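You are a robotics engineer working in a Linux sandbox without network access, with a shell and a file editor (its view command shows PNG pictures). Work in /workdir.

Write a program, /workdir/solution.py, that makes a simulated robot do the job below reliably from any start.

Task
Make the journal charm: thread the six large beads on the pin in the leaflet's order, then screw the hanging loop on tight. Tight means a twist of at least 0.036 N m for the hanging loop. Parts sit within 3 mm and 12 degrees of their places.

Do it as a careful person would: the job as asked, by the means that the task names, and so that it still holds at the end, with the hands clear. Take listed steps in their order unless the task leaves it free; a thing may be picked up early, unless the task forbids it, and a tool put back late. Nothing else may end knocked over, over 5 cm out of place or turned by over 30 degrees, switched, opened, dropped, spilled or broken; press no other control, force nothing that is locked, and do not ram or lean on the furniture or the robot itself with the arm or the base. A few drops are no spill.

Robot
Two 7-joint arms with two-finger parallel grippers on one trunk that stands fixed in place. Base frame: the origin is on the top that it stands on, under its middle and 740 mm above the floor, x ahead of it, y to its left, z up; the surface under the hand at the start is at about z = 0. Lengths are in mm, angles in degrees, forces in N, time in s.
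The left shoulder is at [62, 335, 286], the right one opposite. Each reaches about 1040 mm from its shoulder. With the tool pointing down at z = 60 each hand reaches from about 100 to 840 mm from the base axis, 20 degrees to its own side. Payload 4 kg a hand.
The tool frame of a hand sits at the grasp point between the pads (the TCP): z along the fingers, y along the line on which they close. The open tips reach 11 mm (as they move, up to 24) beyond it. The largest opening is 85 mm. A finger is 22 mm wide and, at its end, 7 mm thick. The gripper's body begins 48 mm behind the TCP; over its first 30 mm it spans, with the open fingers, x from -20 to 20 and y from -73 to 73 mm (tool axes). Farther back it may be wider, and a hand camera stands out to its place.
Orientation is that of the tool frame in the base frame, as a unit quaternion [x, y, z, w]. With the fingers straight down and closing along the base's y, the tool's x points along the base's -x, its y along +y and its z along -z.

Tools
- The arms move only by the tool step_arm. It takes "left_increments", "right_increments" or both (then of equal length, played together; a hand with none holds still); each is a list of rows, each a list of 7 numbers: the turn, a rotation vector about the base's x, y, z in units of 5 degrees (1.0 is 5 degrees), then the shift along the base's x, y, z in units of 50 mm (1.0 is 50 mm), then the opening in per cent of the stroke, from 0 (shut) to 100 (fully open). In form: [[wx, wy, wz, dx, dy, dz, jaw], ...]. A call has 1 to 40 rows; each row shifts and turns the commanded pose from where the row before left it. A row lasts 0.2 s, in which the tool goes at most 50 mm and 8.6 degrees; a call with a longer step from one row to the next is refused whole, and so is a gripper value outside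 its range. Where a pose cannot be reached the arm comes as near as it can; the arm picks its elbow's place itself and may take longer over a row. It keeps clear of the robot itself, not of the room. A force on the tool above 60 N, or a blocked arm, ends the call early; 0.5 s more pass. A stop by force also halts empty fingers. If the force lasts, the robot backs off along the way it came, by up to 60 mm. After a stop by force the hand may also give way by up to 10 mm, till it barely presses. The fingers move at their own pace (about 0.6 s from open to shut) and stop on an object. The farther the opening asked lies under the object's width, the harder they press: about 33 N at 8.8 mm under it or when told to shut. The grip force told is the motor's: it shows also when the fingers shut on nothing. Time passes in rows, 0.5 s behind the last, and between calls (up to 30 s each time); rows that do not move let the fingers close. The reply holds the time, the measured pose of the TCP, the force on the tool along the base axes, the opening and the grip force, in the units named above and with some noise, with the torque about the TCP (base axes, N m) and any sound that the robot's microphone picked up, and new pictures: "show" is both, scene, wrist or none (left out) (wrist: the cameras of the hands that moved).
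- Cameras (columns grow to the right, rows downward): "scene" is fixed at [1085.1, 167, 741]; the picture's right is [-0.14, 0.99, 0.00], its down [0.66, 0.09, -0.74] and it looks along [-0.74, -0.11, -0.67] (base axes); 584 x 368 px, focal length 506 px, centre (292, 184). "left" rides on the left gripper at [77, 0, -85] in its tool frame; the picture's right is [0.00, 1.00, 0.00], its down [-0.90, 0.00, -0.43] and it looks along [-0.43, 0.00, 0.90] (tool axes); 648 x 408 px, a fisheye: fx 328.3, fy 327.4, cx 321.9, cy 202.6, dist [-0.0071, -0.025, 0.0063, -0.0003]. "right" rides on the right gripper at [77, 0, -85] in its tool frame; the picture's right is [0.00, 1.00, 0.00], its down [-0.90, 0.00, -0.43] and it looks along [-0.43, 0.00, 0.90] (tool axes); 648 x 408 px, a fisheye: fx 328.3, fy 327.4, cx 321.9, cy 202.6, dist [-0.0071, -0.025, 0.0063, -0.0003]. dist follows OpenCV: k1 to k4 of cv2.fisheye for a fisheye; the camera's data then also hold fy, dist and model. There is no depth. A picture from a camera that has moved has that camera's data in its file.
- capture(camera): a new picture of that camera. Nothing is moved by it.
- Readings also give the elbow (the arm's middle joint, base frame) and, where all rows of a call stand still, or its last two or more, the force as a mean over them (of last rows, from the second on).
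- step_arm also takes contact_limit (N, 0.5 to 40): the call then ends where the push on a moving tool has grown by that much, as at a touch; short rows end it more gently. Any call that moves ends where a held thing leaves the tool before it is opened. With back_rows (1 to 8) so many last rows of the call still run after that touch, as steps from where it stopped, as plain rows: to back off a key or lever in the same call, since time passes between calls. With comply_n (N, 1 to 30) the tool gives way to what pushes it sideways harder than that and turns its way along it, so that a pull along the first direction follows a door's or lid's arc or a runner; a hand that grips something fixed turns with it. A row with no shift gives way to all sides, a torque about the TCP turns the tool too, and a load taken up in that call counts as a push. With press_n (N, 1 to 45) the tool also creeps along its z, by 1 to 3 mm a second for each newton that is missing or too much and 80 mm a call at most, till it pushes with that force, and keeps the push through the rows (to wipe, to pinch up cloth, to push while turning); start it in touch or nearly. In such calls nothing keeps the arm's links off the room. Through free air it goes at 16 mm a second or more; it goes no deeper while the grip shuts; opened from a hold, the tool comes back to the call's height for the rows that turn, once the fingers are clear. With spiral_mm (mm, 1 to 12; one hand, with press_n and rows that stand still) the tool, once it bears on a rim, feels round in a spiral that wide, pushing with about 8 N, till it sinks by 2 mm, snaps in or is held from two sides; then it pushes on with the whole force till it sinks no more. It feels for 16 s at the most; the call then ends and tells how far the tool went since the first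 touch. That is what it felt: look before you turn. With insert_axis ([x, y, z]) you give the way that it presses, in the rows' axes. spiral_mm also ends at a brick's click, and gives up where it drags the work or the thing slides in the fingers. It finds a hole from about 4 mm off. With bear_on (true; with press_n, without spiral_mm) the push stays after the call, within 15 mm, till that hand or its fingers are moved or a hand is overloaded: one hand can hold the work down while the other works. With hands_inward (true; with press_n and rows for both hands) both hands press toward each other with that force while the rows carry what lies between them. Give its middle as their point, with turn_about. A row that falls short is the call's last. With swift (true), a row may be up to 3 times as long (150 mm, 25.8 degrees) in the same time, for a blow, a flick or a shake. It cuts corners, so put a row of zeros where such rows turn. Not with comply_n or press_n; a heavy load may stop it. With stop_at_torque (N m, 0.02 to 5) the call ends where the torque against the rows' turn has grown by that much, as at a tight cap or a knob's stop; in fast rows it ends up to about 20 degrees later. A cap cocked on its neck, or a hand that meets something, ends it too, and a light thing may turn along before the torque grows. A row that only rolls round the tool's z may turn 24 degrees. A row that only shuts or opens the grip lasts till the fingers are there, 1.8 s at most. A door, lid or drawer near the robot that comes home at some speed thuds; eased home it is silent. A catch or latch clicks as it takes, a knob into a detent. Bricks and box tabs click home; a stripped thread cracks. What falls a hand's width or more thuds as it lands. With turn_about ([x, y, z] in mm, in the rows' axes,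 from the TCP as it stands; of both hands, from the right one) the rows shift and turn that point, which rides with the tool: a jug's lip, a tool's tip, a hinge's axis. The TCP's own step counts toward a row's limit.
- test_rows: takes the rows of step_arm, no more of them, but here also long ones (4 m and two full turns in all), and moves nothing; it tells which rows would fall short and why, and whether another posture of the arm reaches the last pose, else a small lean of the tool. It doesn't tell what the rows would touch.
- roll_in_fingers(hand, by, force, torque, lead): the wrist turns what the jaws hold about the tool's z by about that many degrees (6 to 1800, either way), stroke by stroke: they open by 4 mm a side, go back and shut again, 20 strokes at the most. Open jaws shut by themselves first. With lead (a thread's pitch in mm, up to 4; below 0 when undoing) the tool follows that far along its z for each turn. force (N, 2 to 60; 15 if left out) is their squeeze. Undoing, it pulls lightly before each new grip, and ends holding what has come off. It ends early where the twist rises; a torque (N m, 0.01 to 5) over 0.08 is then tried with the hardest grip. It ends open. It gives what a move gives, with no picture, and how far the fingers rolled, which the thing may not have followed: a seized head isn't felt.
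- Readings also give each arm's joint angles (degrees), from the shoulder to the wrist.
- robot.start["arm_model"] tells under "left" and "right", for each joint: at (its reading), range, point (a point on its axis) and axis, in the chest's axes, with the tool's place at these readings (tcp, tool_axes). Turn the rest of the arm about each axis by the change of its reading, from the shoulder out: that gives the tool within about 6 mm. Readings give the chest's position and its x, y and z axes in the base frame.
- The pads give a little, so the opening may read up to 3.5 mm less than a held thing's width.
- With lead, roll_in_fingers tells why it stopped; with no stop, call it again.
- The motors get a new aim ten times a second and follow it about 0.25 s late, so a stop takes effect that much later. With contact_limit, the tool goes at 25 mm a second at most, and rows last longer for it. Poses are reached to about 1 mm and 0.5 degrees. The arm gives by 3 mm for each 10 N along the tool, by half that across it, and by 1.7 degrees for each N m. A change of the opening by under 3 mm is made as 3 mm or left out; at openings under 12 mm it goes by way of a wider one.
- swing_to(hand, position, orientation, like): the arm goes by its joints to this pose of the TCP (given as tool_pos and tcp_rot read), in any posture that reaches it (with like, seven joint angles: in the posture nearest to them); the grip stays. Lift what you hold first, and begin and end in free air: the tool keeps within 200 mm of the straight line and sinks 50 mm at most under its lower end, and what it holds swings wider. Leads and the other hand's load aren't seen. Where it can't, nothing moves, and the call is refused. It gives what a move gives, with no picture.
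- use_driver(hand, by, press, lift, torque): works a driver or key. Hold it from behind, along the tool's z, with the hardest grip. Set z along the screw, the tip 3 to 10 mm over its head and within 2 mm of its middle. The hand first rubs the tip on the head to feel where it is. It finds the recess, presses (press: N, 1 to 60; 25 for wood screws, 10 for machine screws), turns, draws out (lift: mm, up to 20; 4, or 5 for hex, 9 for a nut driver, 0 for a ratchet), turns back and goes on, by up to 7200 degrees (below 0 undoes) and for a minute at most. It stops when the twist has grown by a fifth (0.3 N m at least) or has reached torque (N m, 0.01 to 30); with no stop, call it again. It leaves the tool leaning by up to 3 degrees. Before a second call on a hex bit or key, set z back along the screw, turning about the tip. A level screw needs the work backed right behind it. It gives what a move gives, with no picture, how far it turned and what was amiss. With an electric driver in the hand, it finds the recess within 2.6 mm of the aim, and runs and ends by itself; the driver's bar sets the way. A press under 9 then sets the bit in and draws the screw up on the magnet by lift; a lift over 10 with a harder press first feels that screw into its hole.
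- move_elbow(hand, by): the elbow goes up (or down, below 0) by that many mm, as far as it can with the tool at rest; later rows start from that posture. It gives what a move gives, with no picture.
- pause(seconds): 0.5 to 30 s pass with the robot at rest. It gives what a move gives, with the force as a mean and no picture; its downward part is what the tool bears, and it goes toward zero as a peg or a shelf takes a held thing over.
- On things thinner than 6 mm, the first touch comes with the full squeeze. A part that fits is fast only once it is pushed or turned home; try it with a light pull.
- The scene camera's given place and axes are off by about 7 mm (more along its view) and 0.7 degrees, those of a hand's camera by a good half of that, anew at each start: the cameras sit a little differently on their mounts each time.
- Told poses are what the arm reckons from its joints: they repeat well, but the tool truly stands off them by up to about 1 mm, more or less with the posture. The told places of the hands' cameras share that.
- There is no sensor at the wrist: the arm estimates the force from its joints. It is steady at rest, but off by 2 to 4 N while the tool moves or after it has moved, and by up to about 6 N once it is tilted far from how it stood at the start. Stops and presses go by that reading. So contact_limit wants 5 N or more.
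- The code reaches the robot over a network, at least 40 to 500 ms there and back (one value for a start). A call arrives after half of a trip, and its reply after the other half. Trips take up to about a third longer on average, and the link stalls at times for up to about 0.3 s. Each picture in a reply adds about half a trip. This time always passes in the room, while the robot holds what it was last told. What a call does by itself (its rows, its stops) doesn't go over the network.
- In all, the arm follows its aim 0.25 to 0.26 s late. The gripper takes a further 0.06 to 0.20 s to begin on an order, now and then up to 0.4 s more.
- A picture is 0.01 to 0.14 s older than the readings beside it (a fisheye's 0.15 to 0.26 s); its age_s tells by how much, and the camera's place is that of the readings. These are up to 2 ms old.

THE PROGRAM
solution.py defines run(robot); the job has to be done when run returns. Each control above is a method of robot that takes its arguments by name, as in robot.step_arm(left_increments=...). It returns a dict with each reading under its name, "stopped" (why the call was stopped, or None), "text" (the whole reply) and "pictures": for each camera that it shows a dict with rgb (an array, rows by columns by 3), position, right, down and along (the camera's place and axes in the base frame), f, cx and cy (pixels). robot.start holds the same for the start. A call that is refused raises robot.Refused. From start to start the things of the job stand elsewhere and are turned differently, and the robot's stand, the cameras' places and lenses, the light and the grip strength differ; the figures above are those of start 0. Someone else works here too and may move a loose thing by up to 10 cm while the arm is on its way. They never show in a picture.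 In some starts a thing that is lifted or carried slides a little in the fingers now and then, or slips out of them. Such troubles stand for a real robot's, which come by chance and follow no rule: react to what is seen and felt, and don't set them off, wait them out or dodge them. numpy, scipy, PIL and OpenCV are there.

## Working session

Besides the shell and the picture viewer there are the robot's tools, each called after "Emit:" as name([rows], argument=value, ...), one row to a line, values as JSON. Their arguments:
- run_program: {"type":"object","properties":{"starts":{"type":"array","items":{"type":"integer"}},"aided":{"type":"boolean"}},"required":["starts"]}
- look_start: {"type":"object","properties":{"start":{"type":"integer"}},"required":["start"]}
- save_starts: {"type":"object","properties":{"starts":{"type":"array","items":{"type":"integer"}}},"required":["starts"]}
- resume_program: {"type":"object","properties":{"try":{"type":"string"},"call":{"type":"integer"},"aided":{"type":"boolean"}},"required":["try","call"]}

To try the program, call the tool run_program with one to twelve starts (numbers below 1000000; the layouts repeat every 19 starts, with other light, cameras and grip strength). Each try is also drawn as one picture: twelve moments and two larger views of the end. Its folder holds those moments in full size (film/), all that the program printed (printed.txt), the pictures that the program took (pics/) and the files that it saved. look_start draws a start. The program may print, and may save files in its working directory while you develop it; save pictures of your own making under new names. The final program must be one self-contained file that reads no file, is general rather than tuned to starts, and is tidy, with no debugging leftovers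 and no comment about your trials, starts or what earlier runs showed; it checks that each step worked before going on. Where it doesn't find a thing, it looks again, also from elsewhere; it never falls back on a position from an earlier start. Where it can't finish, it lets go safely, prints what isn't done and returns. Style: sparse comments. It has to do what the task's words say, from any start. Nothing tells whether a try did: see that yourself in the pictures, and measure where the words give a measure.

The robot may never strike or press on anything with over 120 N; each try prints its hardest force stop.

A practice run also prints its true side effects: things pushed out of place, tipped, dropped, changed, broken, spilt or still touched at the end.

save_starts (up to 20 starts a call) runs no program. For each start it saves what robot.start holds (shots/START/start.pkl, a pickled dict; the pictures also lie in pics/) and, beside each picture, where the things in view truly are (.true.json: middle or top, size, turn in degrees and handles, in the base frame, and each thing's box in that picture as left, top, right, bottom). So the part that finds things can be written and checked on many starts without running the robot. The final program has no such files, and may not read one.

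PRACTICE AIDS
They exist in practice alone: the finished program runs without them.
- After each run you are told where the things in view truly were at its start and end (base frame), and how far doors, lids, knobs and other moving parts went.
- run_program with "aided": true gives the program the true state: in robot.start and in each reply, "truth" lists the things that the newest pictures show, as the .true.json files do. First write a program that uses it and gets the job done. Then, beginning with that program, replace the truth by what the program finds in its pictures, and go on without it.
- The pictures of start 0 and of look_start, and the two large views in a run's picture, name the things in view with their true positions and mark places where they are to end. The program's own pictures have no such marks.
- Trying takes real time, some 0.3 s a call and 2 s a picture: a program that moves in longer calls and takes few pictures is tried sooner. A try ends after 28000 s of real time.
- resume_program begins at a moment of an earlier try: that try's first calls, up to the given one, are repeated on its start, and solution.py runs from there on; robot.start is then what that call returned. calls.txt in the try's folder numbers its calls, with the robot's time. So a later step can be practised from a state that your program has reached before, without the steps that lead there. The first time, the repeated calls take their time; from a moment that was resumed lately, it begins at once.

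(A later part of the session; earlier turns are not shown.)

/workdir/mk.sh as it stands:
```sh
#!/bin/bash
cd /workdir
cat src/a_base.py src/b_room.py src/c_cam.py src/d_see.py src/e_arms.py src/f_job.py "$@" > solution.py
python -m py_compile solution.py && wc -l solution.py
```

```bash
cd /workdir && cat src/c_cam.py src/d_see.py
```

```text
# ---------------------------------------------------------------- pictures

def sample(image, pixels):
    flat = np.asarray(pixels, np.float32).reshape(-1, 2)
    count = len(flat)
    flat = np.vstack([flat, np.zeros((-count % 512, 2), np.float32)]).reshape(-1, 512, 2)
    values = cv2.remap(image, flat[..., 0], flat[..., 1], cv2.INTER_LINEAR, borderMode=cv2.BORDER_REPLICATE)
    return values.reshape((-1,) + image.shape[2:])[:count].reshape(np.shape(pixels)[:-1] + image.shape[2:])


def blur(image, sigma):
    return cv2.GaussianBlur(image, (0, 0), sigma)


def climb(score, start, steps, rounds, span=2):
    """Maximise score(rows of parameters) on ever finer grids."""
    best = np.asarray(start, float)
    offsets = grid(*[np.arange(-span, span + 1)] * len(best)) * steps
    for _ in range(rounds):
        trials = best + offsets
        values = score(trials)
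        best, offsets = trials[values.argmax()], offsets / 2
    return best, values.max()


@dataclass
class Camera:
    shift: np.ndarray = field(default_factory=lambda: np.zeros(3))    # of the lens from its told place
    white: np.ndarray = field(default_factory=lambda: np.ones(3))


class View:
    """A hand camera's picture, with the pose of the tool that carried it."""

    def __init__(self, picture, tool, width, camera):
        self.rgb = np.asarray(picture['rgb'], np.float32)
        self.axes = Rotation.from_matrix(np.column_stack([picture[k] for k in ('right', 'down', 'along')])).as_matrix()
        self.tool, self.tool_axes, self.width = tool, self.axes @ LENS_AXES.T, width
        self.camera = camera
        self.focal = np.array([picture['f'], picture.get('fy', picture['f'])])
        self.middle = np.array([picture['cx'], picture['cy']])
        self.bend = np.r_[picture['dist'][::-1], 1]

    @property
    def lens(self):
        return self.to_base(LENS_PLACE + self.camera.shift)

    def to_base(self, points):
        return self.tool + points @ self.tool_axes.T

    def to_tool(self, points):
        return (points - self.tool) @ self.tool_axes

    def from_tool(self):
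        """The same view with the tool frame as its world."""
        view = copy.copy(self)
        view.tool, view.tool_axes, view.axes = np.zeros(3), np.eye(3), LENS_AXES
        return view

    def project(self, points):
        v = (points - self.lens) @ self.axes
        off = norm(v[..., :2]) + 1e-9
        angle = np.minimum(np.arctan2(off, v[..., 2]), 1.4)
        return v[..., :2] * (angle * np.polyval(self.bend, angle ** 2) / off)[..., None] * self.focal + self.middle

    def blank(self, mask, points):
        cv2.fillConvexPoly(mask, cv2.convexHull(np.round(self.project(points)).astype(np.int32)), 0)

    @cached_property
    def tint(self):
        """log(R/G), log(G/B) and log brightness, with the table as the neutral colour."""
        logs = np.log(blur(self.rgb, .7) / np.float32(self.camera.white) + 8)
        return logs @ np.float32([[1, 0, 1 / 3], [-1, 1, 1 / 3], [0, -1, 1 / 3]])

    @cached_property
    def open(self):
        """1 where the picture shows the room, 0 on the gripper and at the rim."""
        mask = np.zeros(self.rgb.shape[:2], np.uint8)
        cv2.circle(mask, tuple(int(c) for c in self.middle), 325, 1, -1)
        cv2.rectangle(mask, (0, 0), mask.shape[::-1], 0, 4)
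        tip, half = tip_reach(self.width), self.width / 2
        parts = (grid((-11.5, 11.5), (half - .4, half + 8), (tip - 38, tip + .5)),
                 grid((-8, 8), (half + 4, half + 17), (tip - 38, tip - 11)),
                 np.vstack([grid((-14, 14), (half + 2, half + 33), (tip - 36,)),
                            grid((-20, 20), (half + 2, 12), (-50,)), grid((-20, 16), (12, 76), (-72,))]),
                 grid((-20, 30), (0, 45), (-58, -80)))
        for part, s in itertools.product(parts, (-1, 1)):
            self.blank(mask, self.to_base(part * [1, s, 1]))
        return mask.astype(np.float32)


def finger_outline(width):
    """Points on the fingers' edges in the tool frame, each edge's direction and its outward side."""
    tip, half = tip_reach(width) - .25, width / 2 - .27
    rows = []
    for s in (-1, 1):
        rows += [[(x, s * half, tip), (1, 0, 0), (0, 0, 1)] for x in np.linspace(-6, 6, 7)]
        rows += [[(-10.45, s * half, tip - z), (0, 0, 1), (-1, 0, 0)] for z in np.linspace(6, 32, 10)]
        rows += [[(10.45, s * (half + y), tip - 2), (0, 1, 0), (0, 0, 1)] for y in range(1, 6)]
    return np.array(rows, float).swapaxes(0, 1)


def calibrate(views):
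    """Find the camera's true place from the fingers' outline, and its colour cast from the table."""
    camera, first = views[0].camera, views[0]
    points, along, outward = finger_outline(first.width)
    points, along, outward = (first.project(first.to_base(points + d)) for d in (0, .1 * along, .1 * outward))
    normals = unit((along - points)[:, ::-1] * [1, -1])
    normals *= np.sign(((outward - points) * normals).sum(1))[:, None]
    greys = [blur(view.rgb.mean(2), .8) for view in views]
    outline = finger_outline(first.width)[0]

    def sharpness(shifts, reach):
        pixels = first.project(first.to_base(outline - (shifts @ LENS_AXES.T)[:, None]))
        steps = [sample(grey, pixels + reach * normals) - sample(grey, pixels - reach * normals) for grey in greys]
        return sum(np.tanh(step / 60).mean(1) for step in steps)

    rough, _ = climb(lambda s: sharpness(s, 2.5), np.zeros(3), (.8, .8, 1), 1, 16)
    fine, _ = climb(lambda s: sharpness(s, .8), rough, (.3, .3, .8), 4, 4)
    camera.shift = camera.shift + LENS_AXES @ fine

    table = grid(np.arange(200, 700, 8), np.arange(-180, 260, 8), [0])
    colours = np.vstack([sample(view.rgb, pixels)[sample(view.open, pixels) > .9]
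                         for view in views for pixels in [view.project(table)]])
    colours = (colours + 1) / (colours + 1).mean(1, keepdims=True)
    camera.white = np.median(colours, 0)
    camera.white = np.median(colours[norm(colours - camera.white) < .1], 0)


# ---------------------------------------------------------------- finding things

WEIGHTS = np.float32([1, 1, .35])
CORK = np.float32([.26, .31, -.36])
GOLD_DISC = (161., 68.)
STEP_ICONS = np.array([(-54, 262), (26, 262), (106, 262), (186, 262), (-134, 129), (-54, 129)], float)


def band(inner, outer, step):
    """A filter that averages over a ring, or over a disc if `inner` is below 0."""
    span = np.arange(-int(outer / step) - 1, int(outer / step) + 2) * step
    r = np.hypot(span, span[:, None])
    kernel = np.clip((outer - r) / step + .5, 0, 1) * np.clip((r - inner) / step + .5, 0, 1)
    return np.float32(kernel / kernel.sum())


def background(tint, size):
    coded = np.clip(tint * [100, 100, 50] + [128.5, 128.5, -50], 0, 255).astype(np.uint8)
    return np.float32((cv2.medianBlur(coded, size) - [128, 128, -50]) / [100, 100, 50])


def likeness(tint, ground, kind):
    """How far each colour has gone from that of the ground toward the kind's: about 0 to 1."""
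    cork = np.clip(ground[..., :1] / CORK[0], 0, 1)
    wanted = (np.float32(kind.tint) - cork * CORK) * WEIGHTS
    change, size = (tint - ground) * WEIGHTS, norm(wanted)
    along = (change * wanted).sum(-1) / size
    aside = np.maximum((change ** 2).sum(-1) - along ** 2, 0)
    part = np.clip(along / size, 0, None)
    return np.minimum(1.4 * part, 1) * np.exp(-aside / 2 / (.05 + .25 * size * np.minimum(part, 1)) ** 2) \
        * np.clip(3.2 - part, 0, 1)


class Chart:
    """Views laid onto a level plane."""

    def __init__(self, views, room, middle, reach, step, height):
        self.step = step
        x, y = (c + np.arange(-reach, reach + step, step) for c in middle[:2])
        self.points = vec(x[:, None], y, height)
        self.layers = []
        for view in views:
            mask = view.open.copy()
            view.blank(mask, np.vstack([[-25, 0, z] + 85 * circle(12) for z in (0, 135)]))
            if room.leaflet is not None:
                view.blank(mask, room.leaflet.outline())
            if room.pin is not None:
                base = np.r_[room.pin, 0]
                view.blank(mask, np.vstack([base + (STAND_RADIUS + 2) * circle(24) + z * UP for z in (0, STAND_TOP)]))
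                view.blank(mask, np.vstack([base + 13 * circle(12) + z * UP for z in (10, PIN_TIP + 5)]))
            pixels = view.project(self.points)
            sight = view.lens - self.points
            weight = sample(mask, pixels) * np.clip(unit(sight)[..., 2] - .45, 0, None) * (300 / norm(sight)) ** 2
            if room.leaflet is not None:
                weight *= room.leaflet.wall_distance(self.points) > 40
            self.layers.append((sample(view.tint, pixels), np.float32(weight)))

    def fuse(self, scores, margin):
        """The weighted mean of one score map a view; views count where they see `margin` all round."""
        kernel = np.uint8(band(-9, margin, self.step) > 0)
        weights = [cv2.erode(weight, kernel) for _, weight in self.layers]
        return sum(s * w for s, w in zip(scores, weights)) / (sum(weights) + .004)

    def peaks(self, score, least, spacing, count):
        score, found = score.copy(), []
        while len(found) < count and score.max() > least:
            at = np.unravel_index(score.argmax(), score.shape)
            found.append((score[at], self.points[at]))
            score[norm(self.points - self.points[at]) < spacing] = 0
        return found

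    def discs(self, feature, radius, least, count):
        """Places where the feature is high within the radius and low just outside it."""
        def mean(kernel):
            return cv2.filter2D(total, -1, kernel) / (cv2.filter2D(seen, -1, kernel) + .01)

        seen = sum(weight for _, weight in self.layers)
        total = sum(feature(tint) * weight for tint, weight in self.layers) / (seen + 1e-6) * (seen > 0)
        seen = np.float32(seen > 0)
        score = mean(band(.7 * radius, radius, self.step)) - mean(band(radius, 1.25 * radius, self.step))
        score *= cv2.filter2D(seen, -1, band(0, radius, self.step)) > .4
        return [point for _, point in self.peaks(score, least, 1.5 * radius, count)]

    def parts(self, kinds):
        """For each kind, the likely places as (score, point), the best first."""
        grounds = [background(tint, int(22 / self.step) * 2 + 1) for tint, _ in self.layers]
        found = {}
        for kind in kinds:
            kernel = band(-9, kind.radius, self.step)
            around = band(kind.radius + 3, kind.radius + 7, self.step)
            maps = [likeness(tint, ground, kind) for (tint, _), ground in zip(self.layers, grounds)]
            scores = [cv2.filter2D(m, -1, kernel) - cv2.filter2D(m, -1, around) for m in maps]
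            found[kind] = self.peaks(self.fuse(scores, kind.radius), .15, 14, 4)
        return found


def sheet_match(views, poses):
    """How well the print shows for rows of foot x, foot y and facing."""
    cells = -160 + 80 * np.arange(5.)
    inked = np.vstack([STEP_ICONS, grid(cells - 31, [262]), grid(cells[:3] - 31, [129]), grid(cells[1:], [210]),
                       grid(cells[:2], [77]), grid([80], np.arange(25, 120, 15)), GOLD_DISC + 29 * circle(8)[:, :2]])
    blank = np.vstack([grid(cells[:4] - 22, (30, 90)), grid(cells[:4] + 22, (30, 90)), grid(cells - 22, (170, 225)),
                       grid(cells + 22, (170, 225)), grid([130, 192], (20, 115)), grid([-203, 204], (20, 140, 280))])
    sheet = Leaflet(vec(poses[:, :1], poses[:, 1:2], 0), poses[:, 2:])
    total = count = 0
    for view in views:
        means = []
        for spots in (blank, inked):
            pixels = view.project(sheet.face_point(*spots.T))
            seen, light = sample(view.open, pixels), sample(view.tint, pixels)[..., 2]
            mean = (seen * light).sum(1) / (seen.sum(1) + 1e-6)
            means.append((mean, (seen * abs(light - mean[:, None])).sum(1) / (seen.sum(1) + 1e-6), seen.sum(1)))
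        (paper, spread, a), (ink, _, b) = means
        total, count = total + (paper - ink - 2 * spread) * np.minimum(a, b), count + np.minimum(a, b)
    return total / (count + 8)


def fit_leaflet(views, pose):
    pose, match = climb(lambda poses: sheet_match(views, poses), pose, (3, 3, 1.2), 3, 3)
    return Leaflet(np.r_[pose[:2], 0], pose[2]) if match > .2 else None


def find_leaflet(views, room):
    """The picture of the gold cap anchors the sheet; the rest of the print tells how it is turned."""
    chart = Chart(views, room, (400, 0), 520, 5, GOLD_DISC[1] * np.sin(SHEET_SLOPE))
    gold = chart.fuse([blur(tint[..., 1], 2.2) for tint, _ in chart.layers], 10)
    facings = np.arange(0, 360, 2.)
    for _, point in chart.peaks(gold, .45, 80, 3):
        feet = point - Leaflet(np.zeros(3), facings).face_point(*np.array(GOLD_DISC))
        poses = np.c_[feet[:, :2], facings]
        leaflet = fit_leaflet(views, poses[sheet_match(views, poses).argmax()])
        if leaflet:
            return leaflet


def read_order(view, leaflet):
    """The beads as the icons of the steps show them, or None if they can't be told."""
    leaflet = fit_leaflet([view], np.r_[leaflet.foot[:2], leaflet.facing])
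    if leaflet is None:
        return None

    def colours(offsets):
        spots = STEP_ICONS[:, None] + offsets
        return np.median(sample(view.tint, view.project(leaflet.face_point(spots[..., 0], spots[..., 1]))), 1)

    icons = colours(grid((-4, 0, 4), (-4, 0, 4))) - colours(grid((-6, 0, 6), (-24, -32)))
    misfit = norm((icons[:, None] - [kind.tint for kind in BEADS]) * WEIGHTS)
    steps, chosen = linear_sum_assignment(misfit ** 2)
    return [BEADS[i] for i in chosen] if misfit[steps, chosen].max() < .6 else None


def find_stand(views, room):
    def dark(tint):
        level = cv2.resize(background(tint[::4, ::4], 25), tint.shape[1::-1])[..., 2]
        return np.clip((level - tint[..., 2]) / .5, 0, 1) * (norm(tint[..., :2]) < .25)

    found = Chart(views, room, (400, 0), 400, 2, STAND_TOP).discs(dark, STAND_RADIUS, .45, 1)
    return found[0][:2] if found else None


def find_coasters(views, room, middle, reach):
    def cork(tint):
        return np.exp(-(norm(tint[..., :2] - CORK[:2]) / .2) ** 2)

    return [p[:2] for p in Chart(views, room, middle, reach, 2, COASTER_TOP).discs(cork, COASTER_RADIUS, .55, 4)]


# ---------------------------------------------------------------- measuring

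def square_to(axes):
    first = unit(np.cross(axes, [.28, .96, .013]))
    return first, np.cross(axes, first)


def spread_axes(limit, step):
    """Directions up to `limit` degrees from upright."""
    rings = [(t, max(1, round(360 * np.sin(np.radians(t)) / step))) for t in np.arange(0, limit + 1, step)]
    return np.vstack([np.cos(np.radians(t)) * UP + np.sin(np.radians(t)) * circle(n) for t, n in rings])


class Patch:
    """A thing's surroundings as one view shows them, square to the line of sight."""
    STEP, HALF = .4, 70
    RAYS = circle(32)[:, :2]

    def __init__(self, view, kind, point):
        self.kind, self.lens, self.far = kind, view.lens, norm(point - view.lens)
        self.sight = unit(point - self.lens)
        self.plane = np.array(square_to(self.sight))
        span = np.arange(-self.HALF, self.HALF + 1) * self.STEP
        pixels = view.project(point + vec(span, span[:, None]) @ self.plane)
        tint = sample(view.tint, pixels)
        self.open = blur(sample(view.open, pixels), 1) ** 4
        dy, dx = np.gradient(blur(tint * WEIGHTS, .7), self.STEP, axis=(0, 1))
        self.edges = np.dstack([(dx * dx).sum(2), 2 * (dx * dy).sum(2), (dy * dy).sum(2), self.open])
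        self.light = np.ascontiguousarray(tint[..., 2])
        ground = background(tint, 111)
        self.like = blur(np.float32(likeness(tint, ground, kind)), 1)
        self.brass = np.clip((tint - ground)[..., 1] / .25, 0, 1)

    def pixel(self, points):
        d = points - self.lens
        return d @ self.plane.T * (self.far / self.STEP / (d @ self.sight))[..., None] + self.HALF

    def outline(self, centres, axes):
        """The strength of the edges along the silhouette, and how much more of the kind's colour lies inside."""
        reach = extent(self.kind, axes @ (self.RAYS @ self.plane).T) - .35
        sides = (np.arange(32)[:, None] + np.arange(-5, 6)) % 32
        radii = reach[..., sides] / np.cos(np.arange(-5, 6) * np.pi / 16)
        normals = self.RAYS[sides[np.arange(32), radii.argmin(-1)]]
        scale = self.far / self.STEP / ((centres - self.lens) @ self.sight)
        pixels = self.pixel(centres)[..., None, :] + (scale[..., None] * radii.min(-1))[..., None] * self.RAYS
        (xx, xy, yy, seen), (nx, ny) = np.moveaxis(sample(self.edges, pixels), -1, 0), np.moveaxis(normals, -1, 0)
        strength = np.log1p(np.sqrt(np.maximum(xx * nx * nx + xy * nx * ny + yy * ny * ny, 0)) / .04)
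        colour = sample(self.like, pixels - 3.5 * normals) - sample(self.like, pixels + 3.5 * normals)
        return [(term * seen).sum(-1) / (seen.sum(-1) + 2) for term in (strength, colour)]

    def hole(self, centres, axes):
        """How much darker the near end's hole is than the face round it."""
        facing = -axes @ self.sight
        ends = centres + ((self.kind.half - HOLE_DEPTH) * np.sign(facing))[..., None] * axes
        rim = 3 * circle(8)[:, :2] @ np.stack(square_to(axes), -2)
        around = np.sort(sample(self.light, self.pixel(ends[..., None, :] + rim)), -1)[..., :4].mean(-1)
        middle = self.pixel(ends)
        shown = np.clip((abs(facing) - .2) / .25, 0, 1) * sample(self.open, middle)
        if self.kind is LOOP:
            shown = shown * (facing < 0)
        contrast = around - sample(self.light, middle)
        return np.maximum(contrast / (abs(contrast) + .35), -.5 * facing ** 4) * shown

    def ring(self, centres, axes):
        """How much of the loop's ring shows beside its cap, at whatever roll fits best."""
        across = circle(8)[:4, :2] @ np.stack(square_to(axes), -2)
        along, aside = RING_RADIUS * circle(12)[:, :2].T
        offsets = (RING_OFFSET + along)[:, None] * axes[..., None, None, :] + aside[:, None] * across[..., None, :]
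        flat = offsets @ self.plane.T
        beside = norm(flat) > extent(LOOP, (unit(flat) @ self.plane * axes[..., None, None, :]).sum(-1)) + .7
        pixels = self.pixel(centres[..., None, None, :] + offsets)
        return ((2 * sample(self.brass, pixels) - .8) * sample(self.open, pixels) * beside).mean(-1).max(-1)

    def mark(self, centres, axes):
        """The evidence for the axis: a bead's hole, or the loop's ring."""
        hole = self.hole(centres, axes)
        return self.ring(centres, axes) + .3 * hole if self.kind is LOOP else hole

    def match(self, centres, axes):
        strength, colour = self.outline(centres, axes)
        return strength + colour + .8 * self.mark(centres, axes)


def resting(kind, places, axes):
    """Centres of a thing that rests on these points."""
    return places + extent(kind, axes[..., 2])[..., None] * UP


def find_axis(views, kind, point):
    """The axis of a thing that rests near the point, and how plainly it shows in the better views."""
    patches = [Patch(view, kind, point + kind.half * UP) for view in views]
    axes, spots = spread_axes(100 if kind is LOOP else 90, 10), [point] * len(views)
    for step, span in ((1., 4), (.35, 3)):
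        offsets = step * grid(*[np.arange(-span, span + 1)] * 2, [0])
        scores = np.array([patch.match(resting(kind, spot + offsets, axes[:, None]), axes[:, None])
                           for patch, spot in zip(patches, spots)])
        leaning = np.minimum(abs(axes[:, 2] * norm(axes[:, :2])), .3)
        best = (scores.max(2).mean(0) - (1. if kind is LOOP else .15) * leaning).argmax()
        axis, spots = axes[best], spots + offsets[scores[:, best].argmax(1)]
        axes = unit(axis + .05 * grid(*[np.arange(-3, 4)] * 2) @ np.array(square_to(axis)))
    marks = sorted(patch.mark(resting(kind, spot, axis), axis) for patch, spot in zip(patches, spots))
    if axis[2] > np.cos(np.radians(15)):
        axis = UP.copy()
    elif abs(axis[2]) < np.sin(np.radians(12)):
        axis = unit(axis * [1, 1, 0])
    return axis, np.mean(marks[-2:])


def find_centre(views, kind, point, axis):
    """The centre, at the height of the given one, and how well the kind's colour fills the outline there."""
    def match(shifts):
        return sum(patch.match(point + vec(*shifts.T, 0), axis) for patch in patches)

    patches = [Patch(view, kind, point) for view in views]
    shift, _ = climb(match, np.zeros(2), (.6, .6), 1, 8)
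    shift, fit = climb(match, shift, (.3, .3), 3)
    centre = point + np.r_[shift, 0]
    return centre, np.mean([patch.outline(centre, axis)[1] for patch in patches]), fit / len(views)


def is_small(views, kind, point, fit):
    """Whether a small bead of the same colour, resting near the point, fits the views better."""
    twin = replace(kind, **SMALL_BEAD)
    return kind.has_small_twin and find_centre(views, twin, resting(twin, point, UP), UP)[2] > fit + .2


def find_in_hand(views, kind, held, axis):
    """Centre and axis of the gripped thing in the tool frame.

    A slide along the line of sight can't be seen; one along the thing's axis is taken as the likeliest."""
    patches = [Patch(view.from_tool(), kind, held) for view in views]
    seen, level = unit(np.cross(patches[0].sight, [0, 1, 0])), unit(axis * [1, 0, 1])
    slide = seen + 4 * (seen @ level) * level
    across = np.array([slide / (slide @ seen), [0, 1, 0]])
    turns, best = np.array(square_to(axis)), np.zeros(4)
    for step, spans in ((1., (8, 1, 4)), (.35, (3, 2, 2))):
        shifts = best[:2] + step * grid(*[np.arange(-n, n + 1) for n in spans[:2]])
        leans = best[2:] + .2 * step * grid(*[np.arange(-spans[2], spans[2] + 1)] * 2)
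        scores = sum(p.match(held + shifts @ across, unit(axis + leans @ turns)[:, None]) for p in patches)
        scores = scores / len(patches) - norm(leans * [.8, .3])[:, None] - .05 * norm(shifts)
        lean, shift = np.unravel_index(scores.argmax(), scores.shape)
        best = np.r_[shifts[shift], leans[lean]]
    centre, leaning = held + best[0] * across[0], unit(axis + best[2:] @ turns)
    plain = np.mean([patch.mark(centre + best[1] * across[1], leaning) for patch in patches]) > .45
    return centre, leaning if plain and angle_between(leaning, axis) > 5 else axis


def find_pin(views, room, doubt):
    """The pin's place from its bare length and the top bead, or None; `doubt` is how far off it may be."""
    def shaft(places):
        points, strengths = vec(places[:, :1], places[:, 1:], heights), []
        for view in views:
            side = 2.4 * unit(np.cross(UP, points - view.lens))
            pixels = view.project(np.array([points, points - side, points + side]))
            middle, *sides = sample(view.tint, pixels) * WEIGHTS
            seen = sample(view.open, pixels).min(0)
            strengths.append((np.log1p(norm(sides - middle).min(0) / .1) * seen).sum(1) / (seen.sum(1) + 2))
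        return np.mean(strengths, 0)

    def match(places):
        bead = [sum(patch.outline(vec(*places.T, level), UP)) for patch in patches]
        return bare * shaft(places) + (1 - bare) * np.mean(bead or [0], 0) / 2

    heights = np.linspace(room.stack_top() + 3, PIN_TIP - 1.5, 12)
    bare = np.clip((PIN_TIP - room.stack_top()) / 30, .3, 1)
    patches = []
    if bare < 1:
        level = room.stack_top() - room.stack[-1].half
        patches = [Patch(view, room.stack[-1], np.r_[room.pin, level]) for view in views]
    place, _ = climb(lambda p: match(p) - .03 * (norm(p - room.pin) / doubt) ** 2, room.pin, (.4, .4), 1, 25)
    place, fit = climb(lambda p: match(p) - .03 * (norm(p - room.pin) / doubt) ** 2, place, (.2, .2), 2)
    return place, fit


def colour_at(view, kind, centre):
    """The share of the kind's colour where such a thing would be."""
    ground = np.float32([0, 0, np.median(view.tint[..., 2][view.open > 0])])
    offsets = np.vstack([r * kind.radius * circle(12)[:, :2] for r in (.4, .55, .7)])
    pixels = view.project(centre + offsets @ np.array(square_to(unit(centre - view.lens))))
    seen = sample(view.open, pixels)
    return (likeness(sample(view.tint, pixels), ground, kind) * seen).sum() / (seen.sum() + 2)


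def shows(view, kind, centre):
    """Whether the thing is to be seen upright at about this place."""
    if kind is not LOOP:
        return colour_at(view, kind, centre) > .45
    offsets = grid(np.arange(-1.5, 1.6, .5), np.arange(-1.5, 1.6, .5), np.arange(-4, 3))
    return Patch(view, kind, centre).match(centre + offsets, UP).max() > 2.1
```

```bash
cd /workdir && cat src/e_arms.py; echo -----; cat dev.py; echo -----; cat drop.py; echo ----; cat summ.py; ls runs | tail -20
```

```text
# ---------------------------------------------------------------- motion

class Arms:
    def __init__(self, robot, room):
        self.robot, self.room = robot, room
        self.state = {}
        self.note(robot.start)
        self.aim = {hand: self.pose(hand) for hand in HANDS}
        self.opening = {hand: min(self.width(hand), STROKE) for hand in HANDS}
        self.cameras = {hand: Camera() for hand in HANDS}

    def note(self, reply):
        self.state.update(reply)
        self.room.joints = {hand: np.array(self.state[hand + '_joint angles'], float) for hand in HANDS}
        return reply

    def call(self, control, **arguments):
        try:
            return self.note(getattr(self.robot, control)(**arguments))
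        except self.robot.Refused as refusal:
            raise Trouble(str(refusal))

    def pose(self, hand):
        return (np.array(self.state[hand + '_tool_pos'], float),
                Rotation.from_quat(self.state[hand + '_tcp_rot']).as_matrix())

    def width(self, hand):
        return self.state[hand + '_gripper_width']

    def shift(self, hand, to=None, opening=None, step=25., rest=0, **options):
        """A straight move without a turn; returns why it was stopped, or None."""
        start, R = self.aim[hand]
        to = start if to is None else np.asarray(to, float)
        if opening is not None:
            self.opening[hand] = float(np.clip(opening, 0, STROKE))
        jaw = min(100., 100 * self.opening[hand] / STROKE)
        count = min(int(np.ceil(norm(to - start) / step)), 40 - rest)
        rows = [[0, 0, 0, *map(float, (to - start) / count / 50), jaw] for _ in range(count)]
        rows += [[0, 0, 0, 0, 0, 0, jaw]] * max(rest, 1 - count)
        stopped = self.call('step_arm', **{hand + '_increments': rows}, **options)['stopped']
        self.aim[hand] = (self.pose(hand)[0] if stopped else to, R)
        return stopped

    def look(self, hand, to=None, opening=None):
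        stopped = self.shift(hand, to, opening, rest=2, show='wrist')
        if stopped:
            raise Trouble(stopped)
        pictures = self.state.get('pictures') or self.call('capture', camera=hand)['pictures']
        return View(pictures[hand], self.pose(hand)[0], self.width(hand), self.cameras[hand])

    def rise(self, hand, height):
        place = self.aim[hand][0]
        if place[2] < height:
            self.shift(hand, np.r_[place[:2], height])

    def swing(self, hand, q, splits=2):
        _, _, p, R = forward(hand, q)
        try:
            stopped = self.call('swing_to', hand=hand, position=p.tolist(), like=q.tolist(),
                                orientation=Rotation.from_matrix(R).as_quat().tolist())['stopped']
        except Trouble:
            if not splits:
                raise
            self.swing(hand, (self.room.joints[hand] + q) / 2, splits - 1)
            return self.swing(hand, q, splits - 1)
        self.aim[hand] = (p, R)
        if stopped or norm(self.pose(hand)[0] - p) > 8:
            self.aim[hand] = self.pose(hand)
            raise Trouble(stopped or 'the %s arm fell short' % hand)

    def move(self, hand, goal):
        for q in self.room.path(hand, goal, self.width(hand)):
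            self.swing(hand, q)

    def park(self, hand):
        if abs(self.room.joints[hand] - PARK).max() > 3:
            self.move(hand, PARK)

    def travel(self, hand, goal):
        """Swing to a posture, with the other arm out of the way."""
        self.park(HANDS[hand == HANDS[0]])
        self.move(hand, goal)

    def can_reach(self, hand, to):
        """Whether a straight move there keeps clear of everything."""
        start, R = self.aim[hand]
        q = inverse(hand, np.linspace(start, to, 6), R, self.room.joints[hand][5] < 0)
        smooth = abs(np.diff(q, axis=0)).max() < 20 and joint_room(q).min() > 3
        return smooth and self.room.clearance(hand, q, self.width(hand))[:, 1:].min() > 6


-----


import pickle, builtins, time as _time, traceback, inspect as _inspect
np.set_printoptions(precision=2,suppress=True,linewidth=170)
TRUTH={}; LOG=open('log.txt','w'); DEV=dict(n=0,t=0,job=None)
def dbg(*a): builtins.print('%6.1f'%DEV['t'],*a,file=LOG,flush=True)
def print(*a): dbg('##',*a); builtins.print(*a)
def tr(kind):
    t=TRUTH.get(('large ' if kind is not LOOP else '')+kind.name)
    if not t: return None
    tl=np.radians(t['tilt']); ax=np.cos(tl)*UP+np.sin(tl)*heading(t['yaw']-90)
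    return np.array(t['centre'])-5.5*ax*(kind is LOOP),ax
def tpin():
    return np.array(TRUTH['charm pin']['centre'][:2]) if 'charm pin' in TRUTH else np.full(2,np.nan)
_note=Arms.note
def note(s,r):
    DEV['t']=r.get('time',DEV['t'])
    for t in r.get('truth') or []:
        TRUTH[t['name']+(str(round(t['centre'][0]/150))+str(round(t['centre'][1]/150)) if 'cork' in t['name'] else '')]=t
    if r.get('stopped'): dbg('  STOP',r['stopped'][:140])
    txt=r.get('text') or ''
    for l in txt.splitlines():
        if 'sound' in l.lower() or 'heard' in l.lower(): dbg('  SOUND',l[:200])
    return _note(s,r)
Arms.note=note
_look=Arms.look
def look(s,hand,to=None,opening=None):
    v=_look(s,hand,to,opening)
    st=[f.function for f in _inspect.stack()[1:8] if f.function not in('view','<listcomp>','<genexpr>','retry','wrapped','look_for','views_around')]
    tag=DEV.get('kind','')+'_'+st[0]
    P=dict(s.state['pictures'][hand]); P['jpg']=cv2.imencode('.png',np.asarray(P.pop('rgb'),np.uint8),[cv2.IMWRITE_PNG_COMPRESSION,1])[1]
    pickle.dump(dict(P=P,tool=v.tool,width=v.width,hand=hand,truth=dict(TRUTH),now=s.state.get('truth'),tag=tag,q=s.room.joints[hand]),open('v%03d_%s.pkl'%(DEV['n'],tag),'wb'))
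    dbg('  look',DEV['n'],tag,hand,v.tool); DEV['n']+=1
    return v
Arms.look=look
def wrap(owner,name,after=None,before=None):
    f=getattr(owner,name) if not isinstance(owner,dict) else owner[name]
    def wrapped(*a,**k):
        if before: before(*a,**k)
        r=f(*a,**k)
        if after:
            try: after(r,*a,**k)
            except Exception: dbg(traceback.format_exc())
        return r
    if isinstance(owner,dict): owner[name]=wrapped
    else: setattr(owner,name,wrapped)
def err(th):
    t=tr(th.kind)
    return '' if t is None else 'ERR %s ang %.0f true axis %s'%(th.centre-t[0],angle_between(th.axis,t[1]),t[1])
def a_survey(r,j):
    pickle.dump({h:(c.shift,c.white) for h,c in j.arms.cameras.items()},open('cam.pk','wb'))
    dbg('survey',j.room.leaflet,j.room.pin,j.room.coasters,'clutter',j.room.clutter)
    for k,t in j.room.things.items(): dbg('   ',k.name,t.centre,err(t))
wrap(Job,'survey',a_survey)
wrap(Job,'locate_pin',lambda r,j:dbg('pin',j.room.pin,'ERR',j.room.pin-tpin()))
wrap(Job,'mount',before=lambda j,k:(DEV.update(kind=k.name.split()[0]),dbg('=== mount',k.name)))
wrap(Job,'inspect',lambda r,j,*a:dbg('inspect',r.centre,r.axis,r.floor,err(r)))
wrap(Job,'measure_from_above',lambda r,j,*a:dbg('above',r.centre,r.floor,err(r)))
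wrap(Room,'grips',lambda g,*a,**k:dbg('grip cost %.1f'%g.cost,g.hand,g.held,g.axis,None if g.axis is None else 'pitch %.0f tilt %.0f'%(upright_pitch(UP@g.axes),upright_pitch(g.axis)),g.width,g.flipped))
def inhand(j):
    th,g=j.load; t=tr(th.kind); p,R=j.arms.pose(j.hand)
    return 'held %s axis %s'%(g.held,g.axis)+('' if t is None else ' TRUE %s %s'%((t[0]-p)@R,t[1]@R))+' w %.1f f %.0f'%(j.arms.width(j.hand),j.arms.state[j.hand+'_grip_force'])
wrap(Job,'pick',lambda r,j,*a:dbg('picked w %.1f'%j.arms.width(j.hand),j.load[1].held))
wrap(Job,'take_aim',lambda r,j:dbg('aim',r,'ERR',r-tpin(),inhand(j)))
wrap(Job,'insert',lambda r,j,*a:dbg('insert',r,j.arms.pose(j.hand)[0]))
wrap(Job,'on_pin',lambda r,j,k:dbg('on_pin',r,tr(k)))
wrap(Job,'put_down',lambda r,j:dbg('put down',j.arms.pose(j.hand)[0]))
wrap(globals(),'find_axis',lambda r,*a:dbg('  axis',r,len(a[0])))
wrap(globals(),'find_centre',lambda r,*a:dbg('  centre',r[0],'%.2f %.2f'%r[1:]))
wrap(globals(),'find_pin',lambda r,*a:dbg('  find_pin',r[0],'%.2f'%r[1]))
wrap(Arms,'call',lambda r,s,c,**k:c=='roll_in_fingers' and dbg('roll',r['fingers rolled'],s.pose(k['hand'])[0],r[k['hand']+'_force'],r[k['hand']+'_torque']))
_run=run
def run(robot):
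    t0=_time.process_time()
    try: _run(robot)
    except Exception:
        dbg(traceback.format_exc()); raise
    print('robot time %.0f cpu %.0f'%(DEV['t'],_time.process_time()-t0))
-----


DROPS={}
def slip(j):
    a,h=j.arms,j.hand; o=a.opening[h]
    a.shift(h,opening=o+9,rest=2); a.shift(h,opening=o,rest=6)
    c=a.call('capture',camera='scene')
    dbg('!!!! SLIP',j.load[0].kind.name,'from',a.pose(h)[0],'now',tr(j.load[0].kind))
_rng=[None]
def want(j,phase):
    if _rng[0] is None: _rng[0]=np.random.default_rng(int(abs(j.arms.robot.start['right_tool_pos'][0]*10+j.room.pin[0]*100)))
    k=j.load[0].kind
    if k not in DROPS: DROPS[k]=_rng[0].choice(PHASES)
    if DROPS[k]==phase:
        DROPS[k]=None; return True
PHASES=['lift','lift','side','above','none','none','in']
wrap(Job,'pick',lambda r,j,*a:want(j,'lift') and slip(j))
_side=Job.side_steps
def _ta(j):
    if want(j,'side'):
        above=j.arms.aim[j.hand][0]
        to=[t for t in _side(j) if t is not None]
        if to: j.arms.shift(j.hand,to[0]); slip(j); j.arms.shift(j.hand,above)
    if want(j,'above'): slip(j)
wrap(Job,'take_aim',before=_ta)
def _in(r,j,pin):
    if r is not None and want(j,'in'): slip(j); j.check_hold()
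_ins=Job.insert
def insert(j,pin):
    r=_ins(j,pin); _in(r,j,pin); return r
Job.insert=insert
----
import sys,re,glob
import numpy as np
for d in sys.argv[1:]:
    L=open(d+'/log.txt').read().splitlines()
    print('==',d)
    for l in L:
        if 'STOP' in l and 'twist' not in l or 'SOUND' in l or '##  ' in l or 'stopped' in l or 'put down' in l or 'Trace' in l: print(l[:200])
        m=re.search(r'grip cost ([\d.inf]+)',l)
        if m and float(m.group(1))>14: print(l[:200])
        m=re.search(r'(inspect|above) .*ERR \[(.*?)\] ang (\d+)',l)
        if m:
            e=np.array(m.group(2).split(),float)
            if np.linalg.norm(e)>2.2 or int(m.group(3))>7: print(l[:200])
        m=re.search(r'aim .*ERR \[(.*?)\] held \[(.*?)\] axis \[(.*?)\] TRUE \[(.*?)\] \[(.*?)\]',l)
        if m:
            e,h,a,th,ta=[np.array(g.split(),float) for g in m.groups()]
            dd=h-th; dd-=ta*(dd@ta)
            if np.linalg.norm(e)>1.3 or np.linalg.norm(dd)>1.7 or abs(a@ta)<.99: print(l[:200])
    r=[float(l.split()[2]) for l in L if ' roll ' in l]; print('   rolled',r,sum(r))
014_start26
014_start27
014_start28
015_start29
015_start30
015_start31
015_start32
015_start33
015_start34
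015_start35
015_start36
015_start37
016_start19
017_start38
017_start39
017_start43
017_start44
017_start46
017_start48
018_start57
```

```bash
cd /workdir && ./mk.sh dev.py && df -h /workdir | tail -1
```

```text
1596 solution.py
/dev/vda        252G  5.0G   77G   7% /
```

Emit:
run_program(starts=[100,101,102,103], aided=true)

```text
start 100: the program ran to its end; ended at 667 s after 221 calls; force stops 0; side effects: none; picture: runs/019_start100/film.png
truly, at the start (base frame, mm): large black bead middle [188.0, -124.0, 11.0], turned 148.0 degrees; large teal bead middle [58.0, 150.0, 7.0], turned 30.0 degrees; large cream bead middle [305.0, -217.0, 8.0], turned 65.0 degrees; large red bead middle [366.0, 196.0, 8.0], turned 105.0 degrees; large blue bead middle [414.0, -84.0, 6.0], turned -63.0 degrees; large yellow bead middle [4.0, 211.0, 6.0], turned -125.0 degrees; hanging loop middle [346.0, 294.0, 6.0], turned 110.0 degrees; leaflet middle [593.0, -14.0, 133.0], turned -84.0 degrees; charm pin middle [205.0, 100.0, 67.0], turned -90.0 degrees; cork coaster middle [205.0, 265.0, 3.0], turned -90.0 degrees; small red bead middle [175.0, 225.0, 11.0], turned -90.0 degrees; small teal bead middle [178.0, -40.0, 11.0], turned -88.0 degrees; glue stick middle [600.0, -430.0, 49.0], turned -90.0 degrees; cork coaster middle [155.0, -76.0, 3.0], turned -88.0 degrees
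truly, at the end (base frame, mm): large black bead middle [205.0, 100.0, 46.0], turned 160.0 degrees; large teal bead middle [205.0, 100.0, 57.0], turned 15.0 degrees; large cream bead middle [205.0, 100.0, 72.0], turned 71.0 degrees; large red bead middle [205.0, 100.0, 88.0], turned 68.0 degrees; large blue bead middle [205.0, 100.0, 101.0], turned -80.0 degrees; large yellow bead middle [205.0, 100.0, 113.0], turned -164.0 degrees; hanging loop middle [205.0, 100.0, 130.0], turned 158.0 degrees
order: black bead, teal bead, cream bead, red bead, blue bead, yellow bead
black bead is on the pin
teal bead is on the pin
cream bead is on the pin
red bead is on the pin
blue bead is on the pin
yellow bead is on the pin
hanging loop is on the pin
hanging loop is tight
robot time 667 cpu 15

start 101: the program ran to its end; ended at 731 s after 219 calls; force stops 0; side effects: none; picture: runs/019_start101/film.png
truly, at the start (base frame, mm): large black bead middle [178.0, -280.0, 11.0], turned 43.0 degrees; large teal bead middle [269.0, -140.0, 7.0], turned 140.0 degrees; large cream bead middle [411.0, -162.0, 8.0], turned 44.0 degrees; large red bead middle [149.0, -28.0, 8.0], turned -118.0 degrees; large blue bead middle [331.0, -32.0, 6.0], turned -116.0 degrees; large yellow bead middle [378.0, 49.0, 6.0], turned 78.0 degrees; hanging loop middle [325.0, -86.0, 6.0], turned 142.0 degrees; leaflet middle [631.0, 72.0, 133.0], turned -94.0 degrees; glue stick middle [650.0, -580.0, 49.0], turned -90.0 degrees; charm pin middle [255.0, -50.0, 67.0], turned -90.0 degrees; small teal bead middle [295.0, -239.0, 11.0], turned -114.0 degrees; cork coaster middle [258.0, -260.0, 3.0], turned -114.0 degrees; cork coaster middle [255.0, 115.0, 3.0],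 turned -90.0 degrees; small red bead middle [225.0, 75.0, 11.0], turned -90.0 degrees
truly, at the end (base frame, mm): large black bead middle [255.0, -50.0, 46.0], turned 57.0 degrees; large teal bead middle [255.0, -50.0, 57.0], turned 139.0 degrees; large cream bead middle [255.0, -50.0, 72.0], turned 35.0 degrees; large red bead middle [255.0, -50.0, 88.0], turned -93.0 degrees; large blue bead middle [255.0, -50.0, 101.0], turned -132.0 degrees; large yellow bead middle [255.0, -50.0, 113.0], turned 59.0 degrees; hanging loop middle [255.0, -50.0, 130.0], turned -98.0 degrees
order: black bead, teal bead, cream bead, red bead, blue bead, yellow bead
black bead is on the pin
teal bead is on the pin
cream bead is on the pin
red bead is on the pin
blue bead is on the pin
yellow bead is on the pin
hanging loop is on the pin
hanging loop is tight
robot time 731 cpu 16

start 102: the program ran to its end; ended at 654 s after 209 calls; force stops 0; side effects: none; picture: runs/019_start102/film.png
truly, at the start (base frame, mm): large black bead middle [389.0, 207.0, 5.0], turned -31.0 degrees; large teal bead middle [445.0, -72.0, 7.0], turned -139.0 degrees; large cream bead middle [266.0, -85.0, 8.0], turned -137.0 degrees; large red bead middle [461.0, 144.0, 8.0], turned -88.0 degrees; large blue bead middle [564.0, -117.0, 6.0], turned 1.0 degrees; large yellow bead middle [565.0, 186.0, 6.0], turned 15.0 degrees; hanging loop middle [521.0, -135.0, 6.0], turned 102.0 degrees; leaflet middle [460.0, -298.0, 133.0], turned -171.0 degrees; small teal bead middle [370.0, 20.0, 11.0], turned -180.0 degrees; charm pin middle [500.0, 45.0, 67.0], turned 180.0 degrees; cork coaster middle [335.0, 45.0, 3.0], turned -180.0 degrees; small red bead middle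 [625.0, 75.0, 11.0], turned 180.0 degrees; cork coaster middle [665.0, 45.0, 3.0], turned -180.0 degrees
truly, at the end (base frame, mm): large black bead middle [500.0, 45.0, 46.0], turned -39.0 degrees; large teal bead middle [500.0, 45.0, 57.0], turned -122.0 degrees; large cream bead middle [500.0, 45.0, 72.0], turned -109.0 degrees; large red bead middle [500.0, 45.0, 88.0], turned -87.0 degrees; large blue bead middle [500.0, 45.0, 101.0], turned 8.0 degrees; large yellow bead middle [500.0, 45.0, 113.0], turned -3.0 degrees; hanging loop middle [500.0, 45.0, 130.0], turned -13.0 degrees
order: black bead, teal bead, cream bead, red bead, blue bead, yellow bead
black bead is on the pin
teal bead is on the pin
cream bead is on the pin
red bead is on the pin
blue bead is on the pin
yellow bead is on the pin
hanging loop is on the pin
hanging loop is tight
robot time 654 cpu 15

start 103: the program ran to its end; ended at 769 s after 277 calls; force stops 0; side effects: none; picture: runs/019_start103/film.png
truly, at the start (base frame, mm): large black bead middle [324.0, -182.0, 11.0], turned -94.0 degrees; large teal bead middle [389.0, -18.0, 7.0], turned 80.0 degrees; large cream bead middle [391.0, -90.0, 8.0], turned -104.0 degrees; large red bead middle [265.0, 219.0, 14.0], turned 65.0 degrees; large blue bead middle [163.0, 16.0, 6.0], turned -18.0 degrees; large yellow bead middle [232.0, -81.0, 12.0], turned -93.0 degrees; hanging loop middle [120.0, 50.0, 6.0], turned 121.0 degrees; leaflet middle [541.0, 115.0, 133.0], turned -90.0 degrees; glue stick middle [650.0, -530.0, 49.0], turned -90.0 degrees; cork coaster middle [296.0, 163.0, 3.0], turned -82.0 degrees; small red bead middle [271.0, 120.0, 11.0], turned -82.0 degrees; charm pin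 middle [255.0, 0.0, 67.0], turned -90.0 degrees; small teal bead middle [288.0, -113.0, 11.0], turned -88.0 degrees; cork coaster middle [264.0, -149.0, 3.0], turned -88.0 degrees
truly, at the end (base frame, mm): large black bead middle [255.0, 0.0, 46.0], turned -94.0 degrees; large teal bead middle [255.0, 0.0, 57.0], turned 78.0 degrees; large cream bead middle [255.0, 0.0, 72.0], turned -117.0 degrees; large red bead middle [255.0, 0.0, 88.0], turned 68.0 degrees; large blue bead middle [255.0, 0.0, 101.0], turned -22.0 degrees; large yellow bead middle [255.0, 0.0, 113.0], turned -95.0 degrees; hanging loop middle [255.0, 0.0, 130.0], turned 90.0 degrees
order: black bead, teal bead, cream bead, red bead, blue bead, yellow bead
black bead is on the pin
teal bead is on the pin
cream bead is on the pin
  the red bead has moved
red bead is on the pin
blue bead is on the pin
yellow bead is on the pin
  the hanging loop is not in the fingers
hanging loop is on the pin
hanging loop is tight
robot time 770 cpu 21
```

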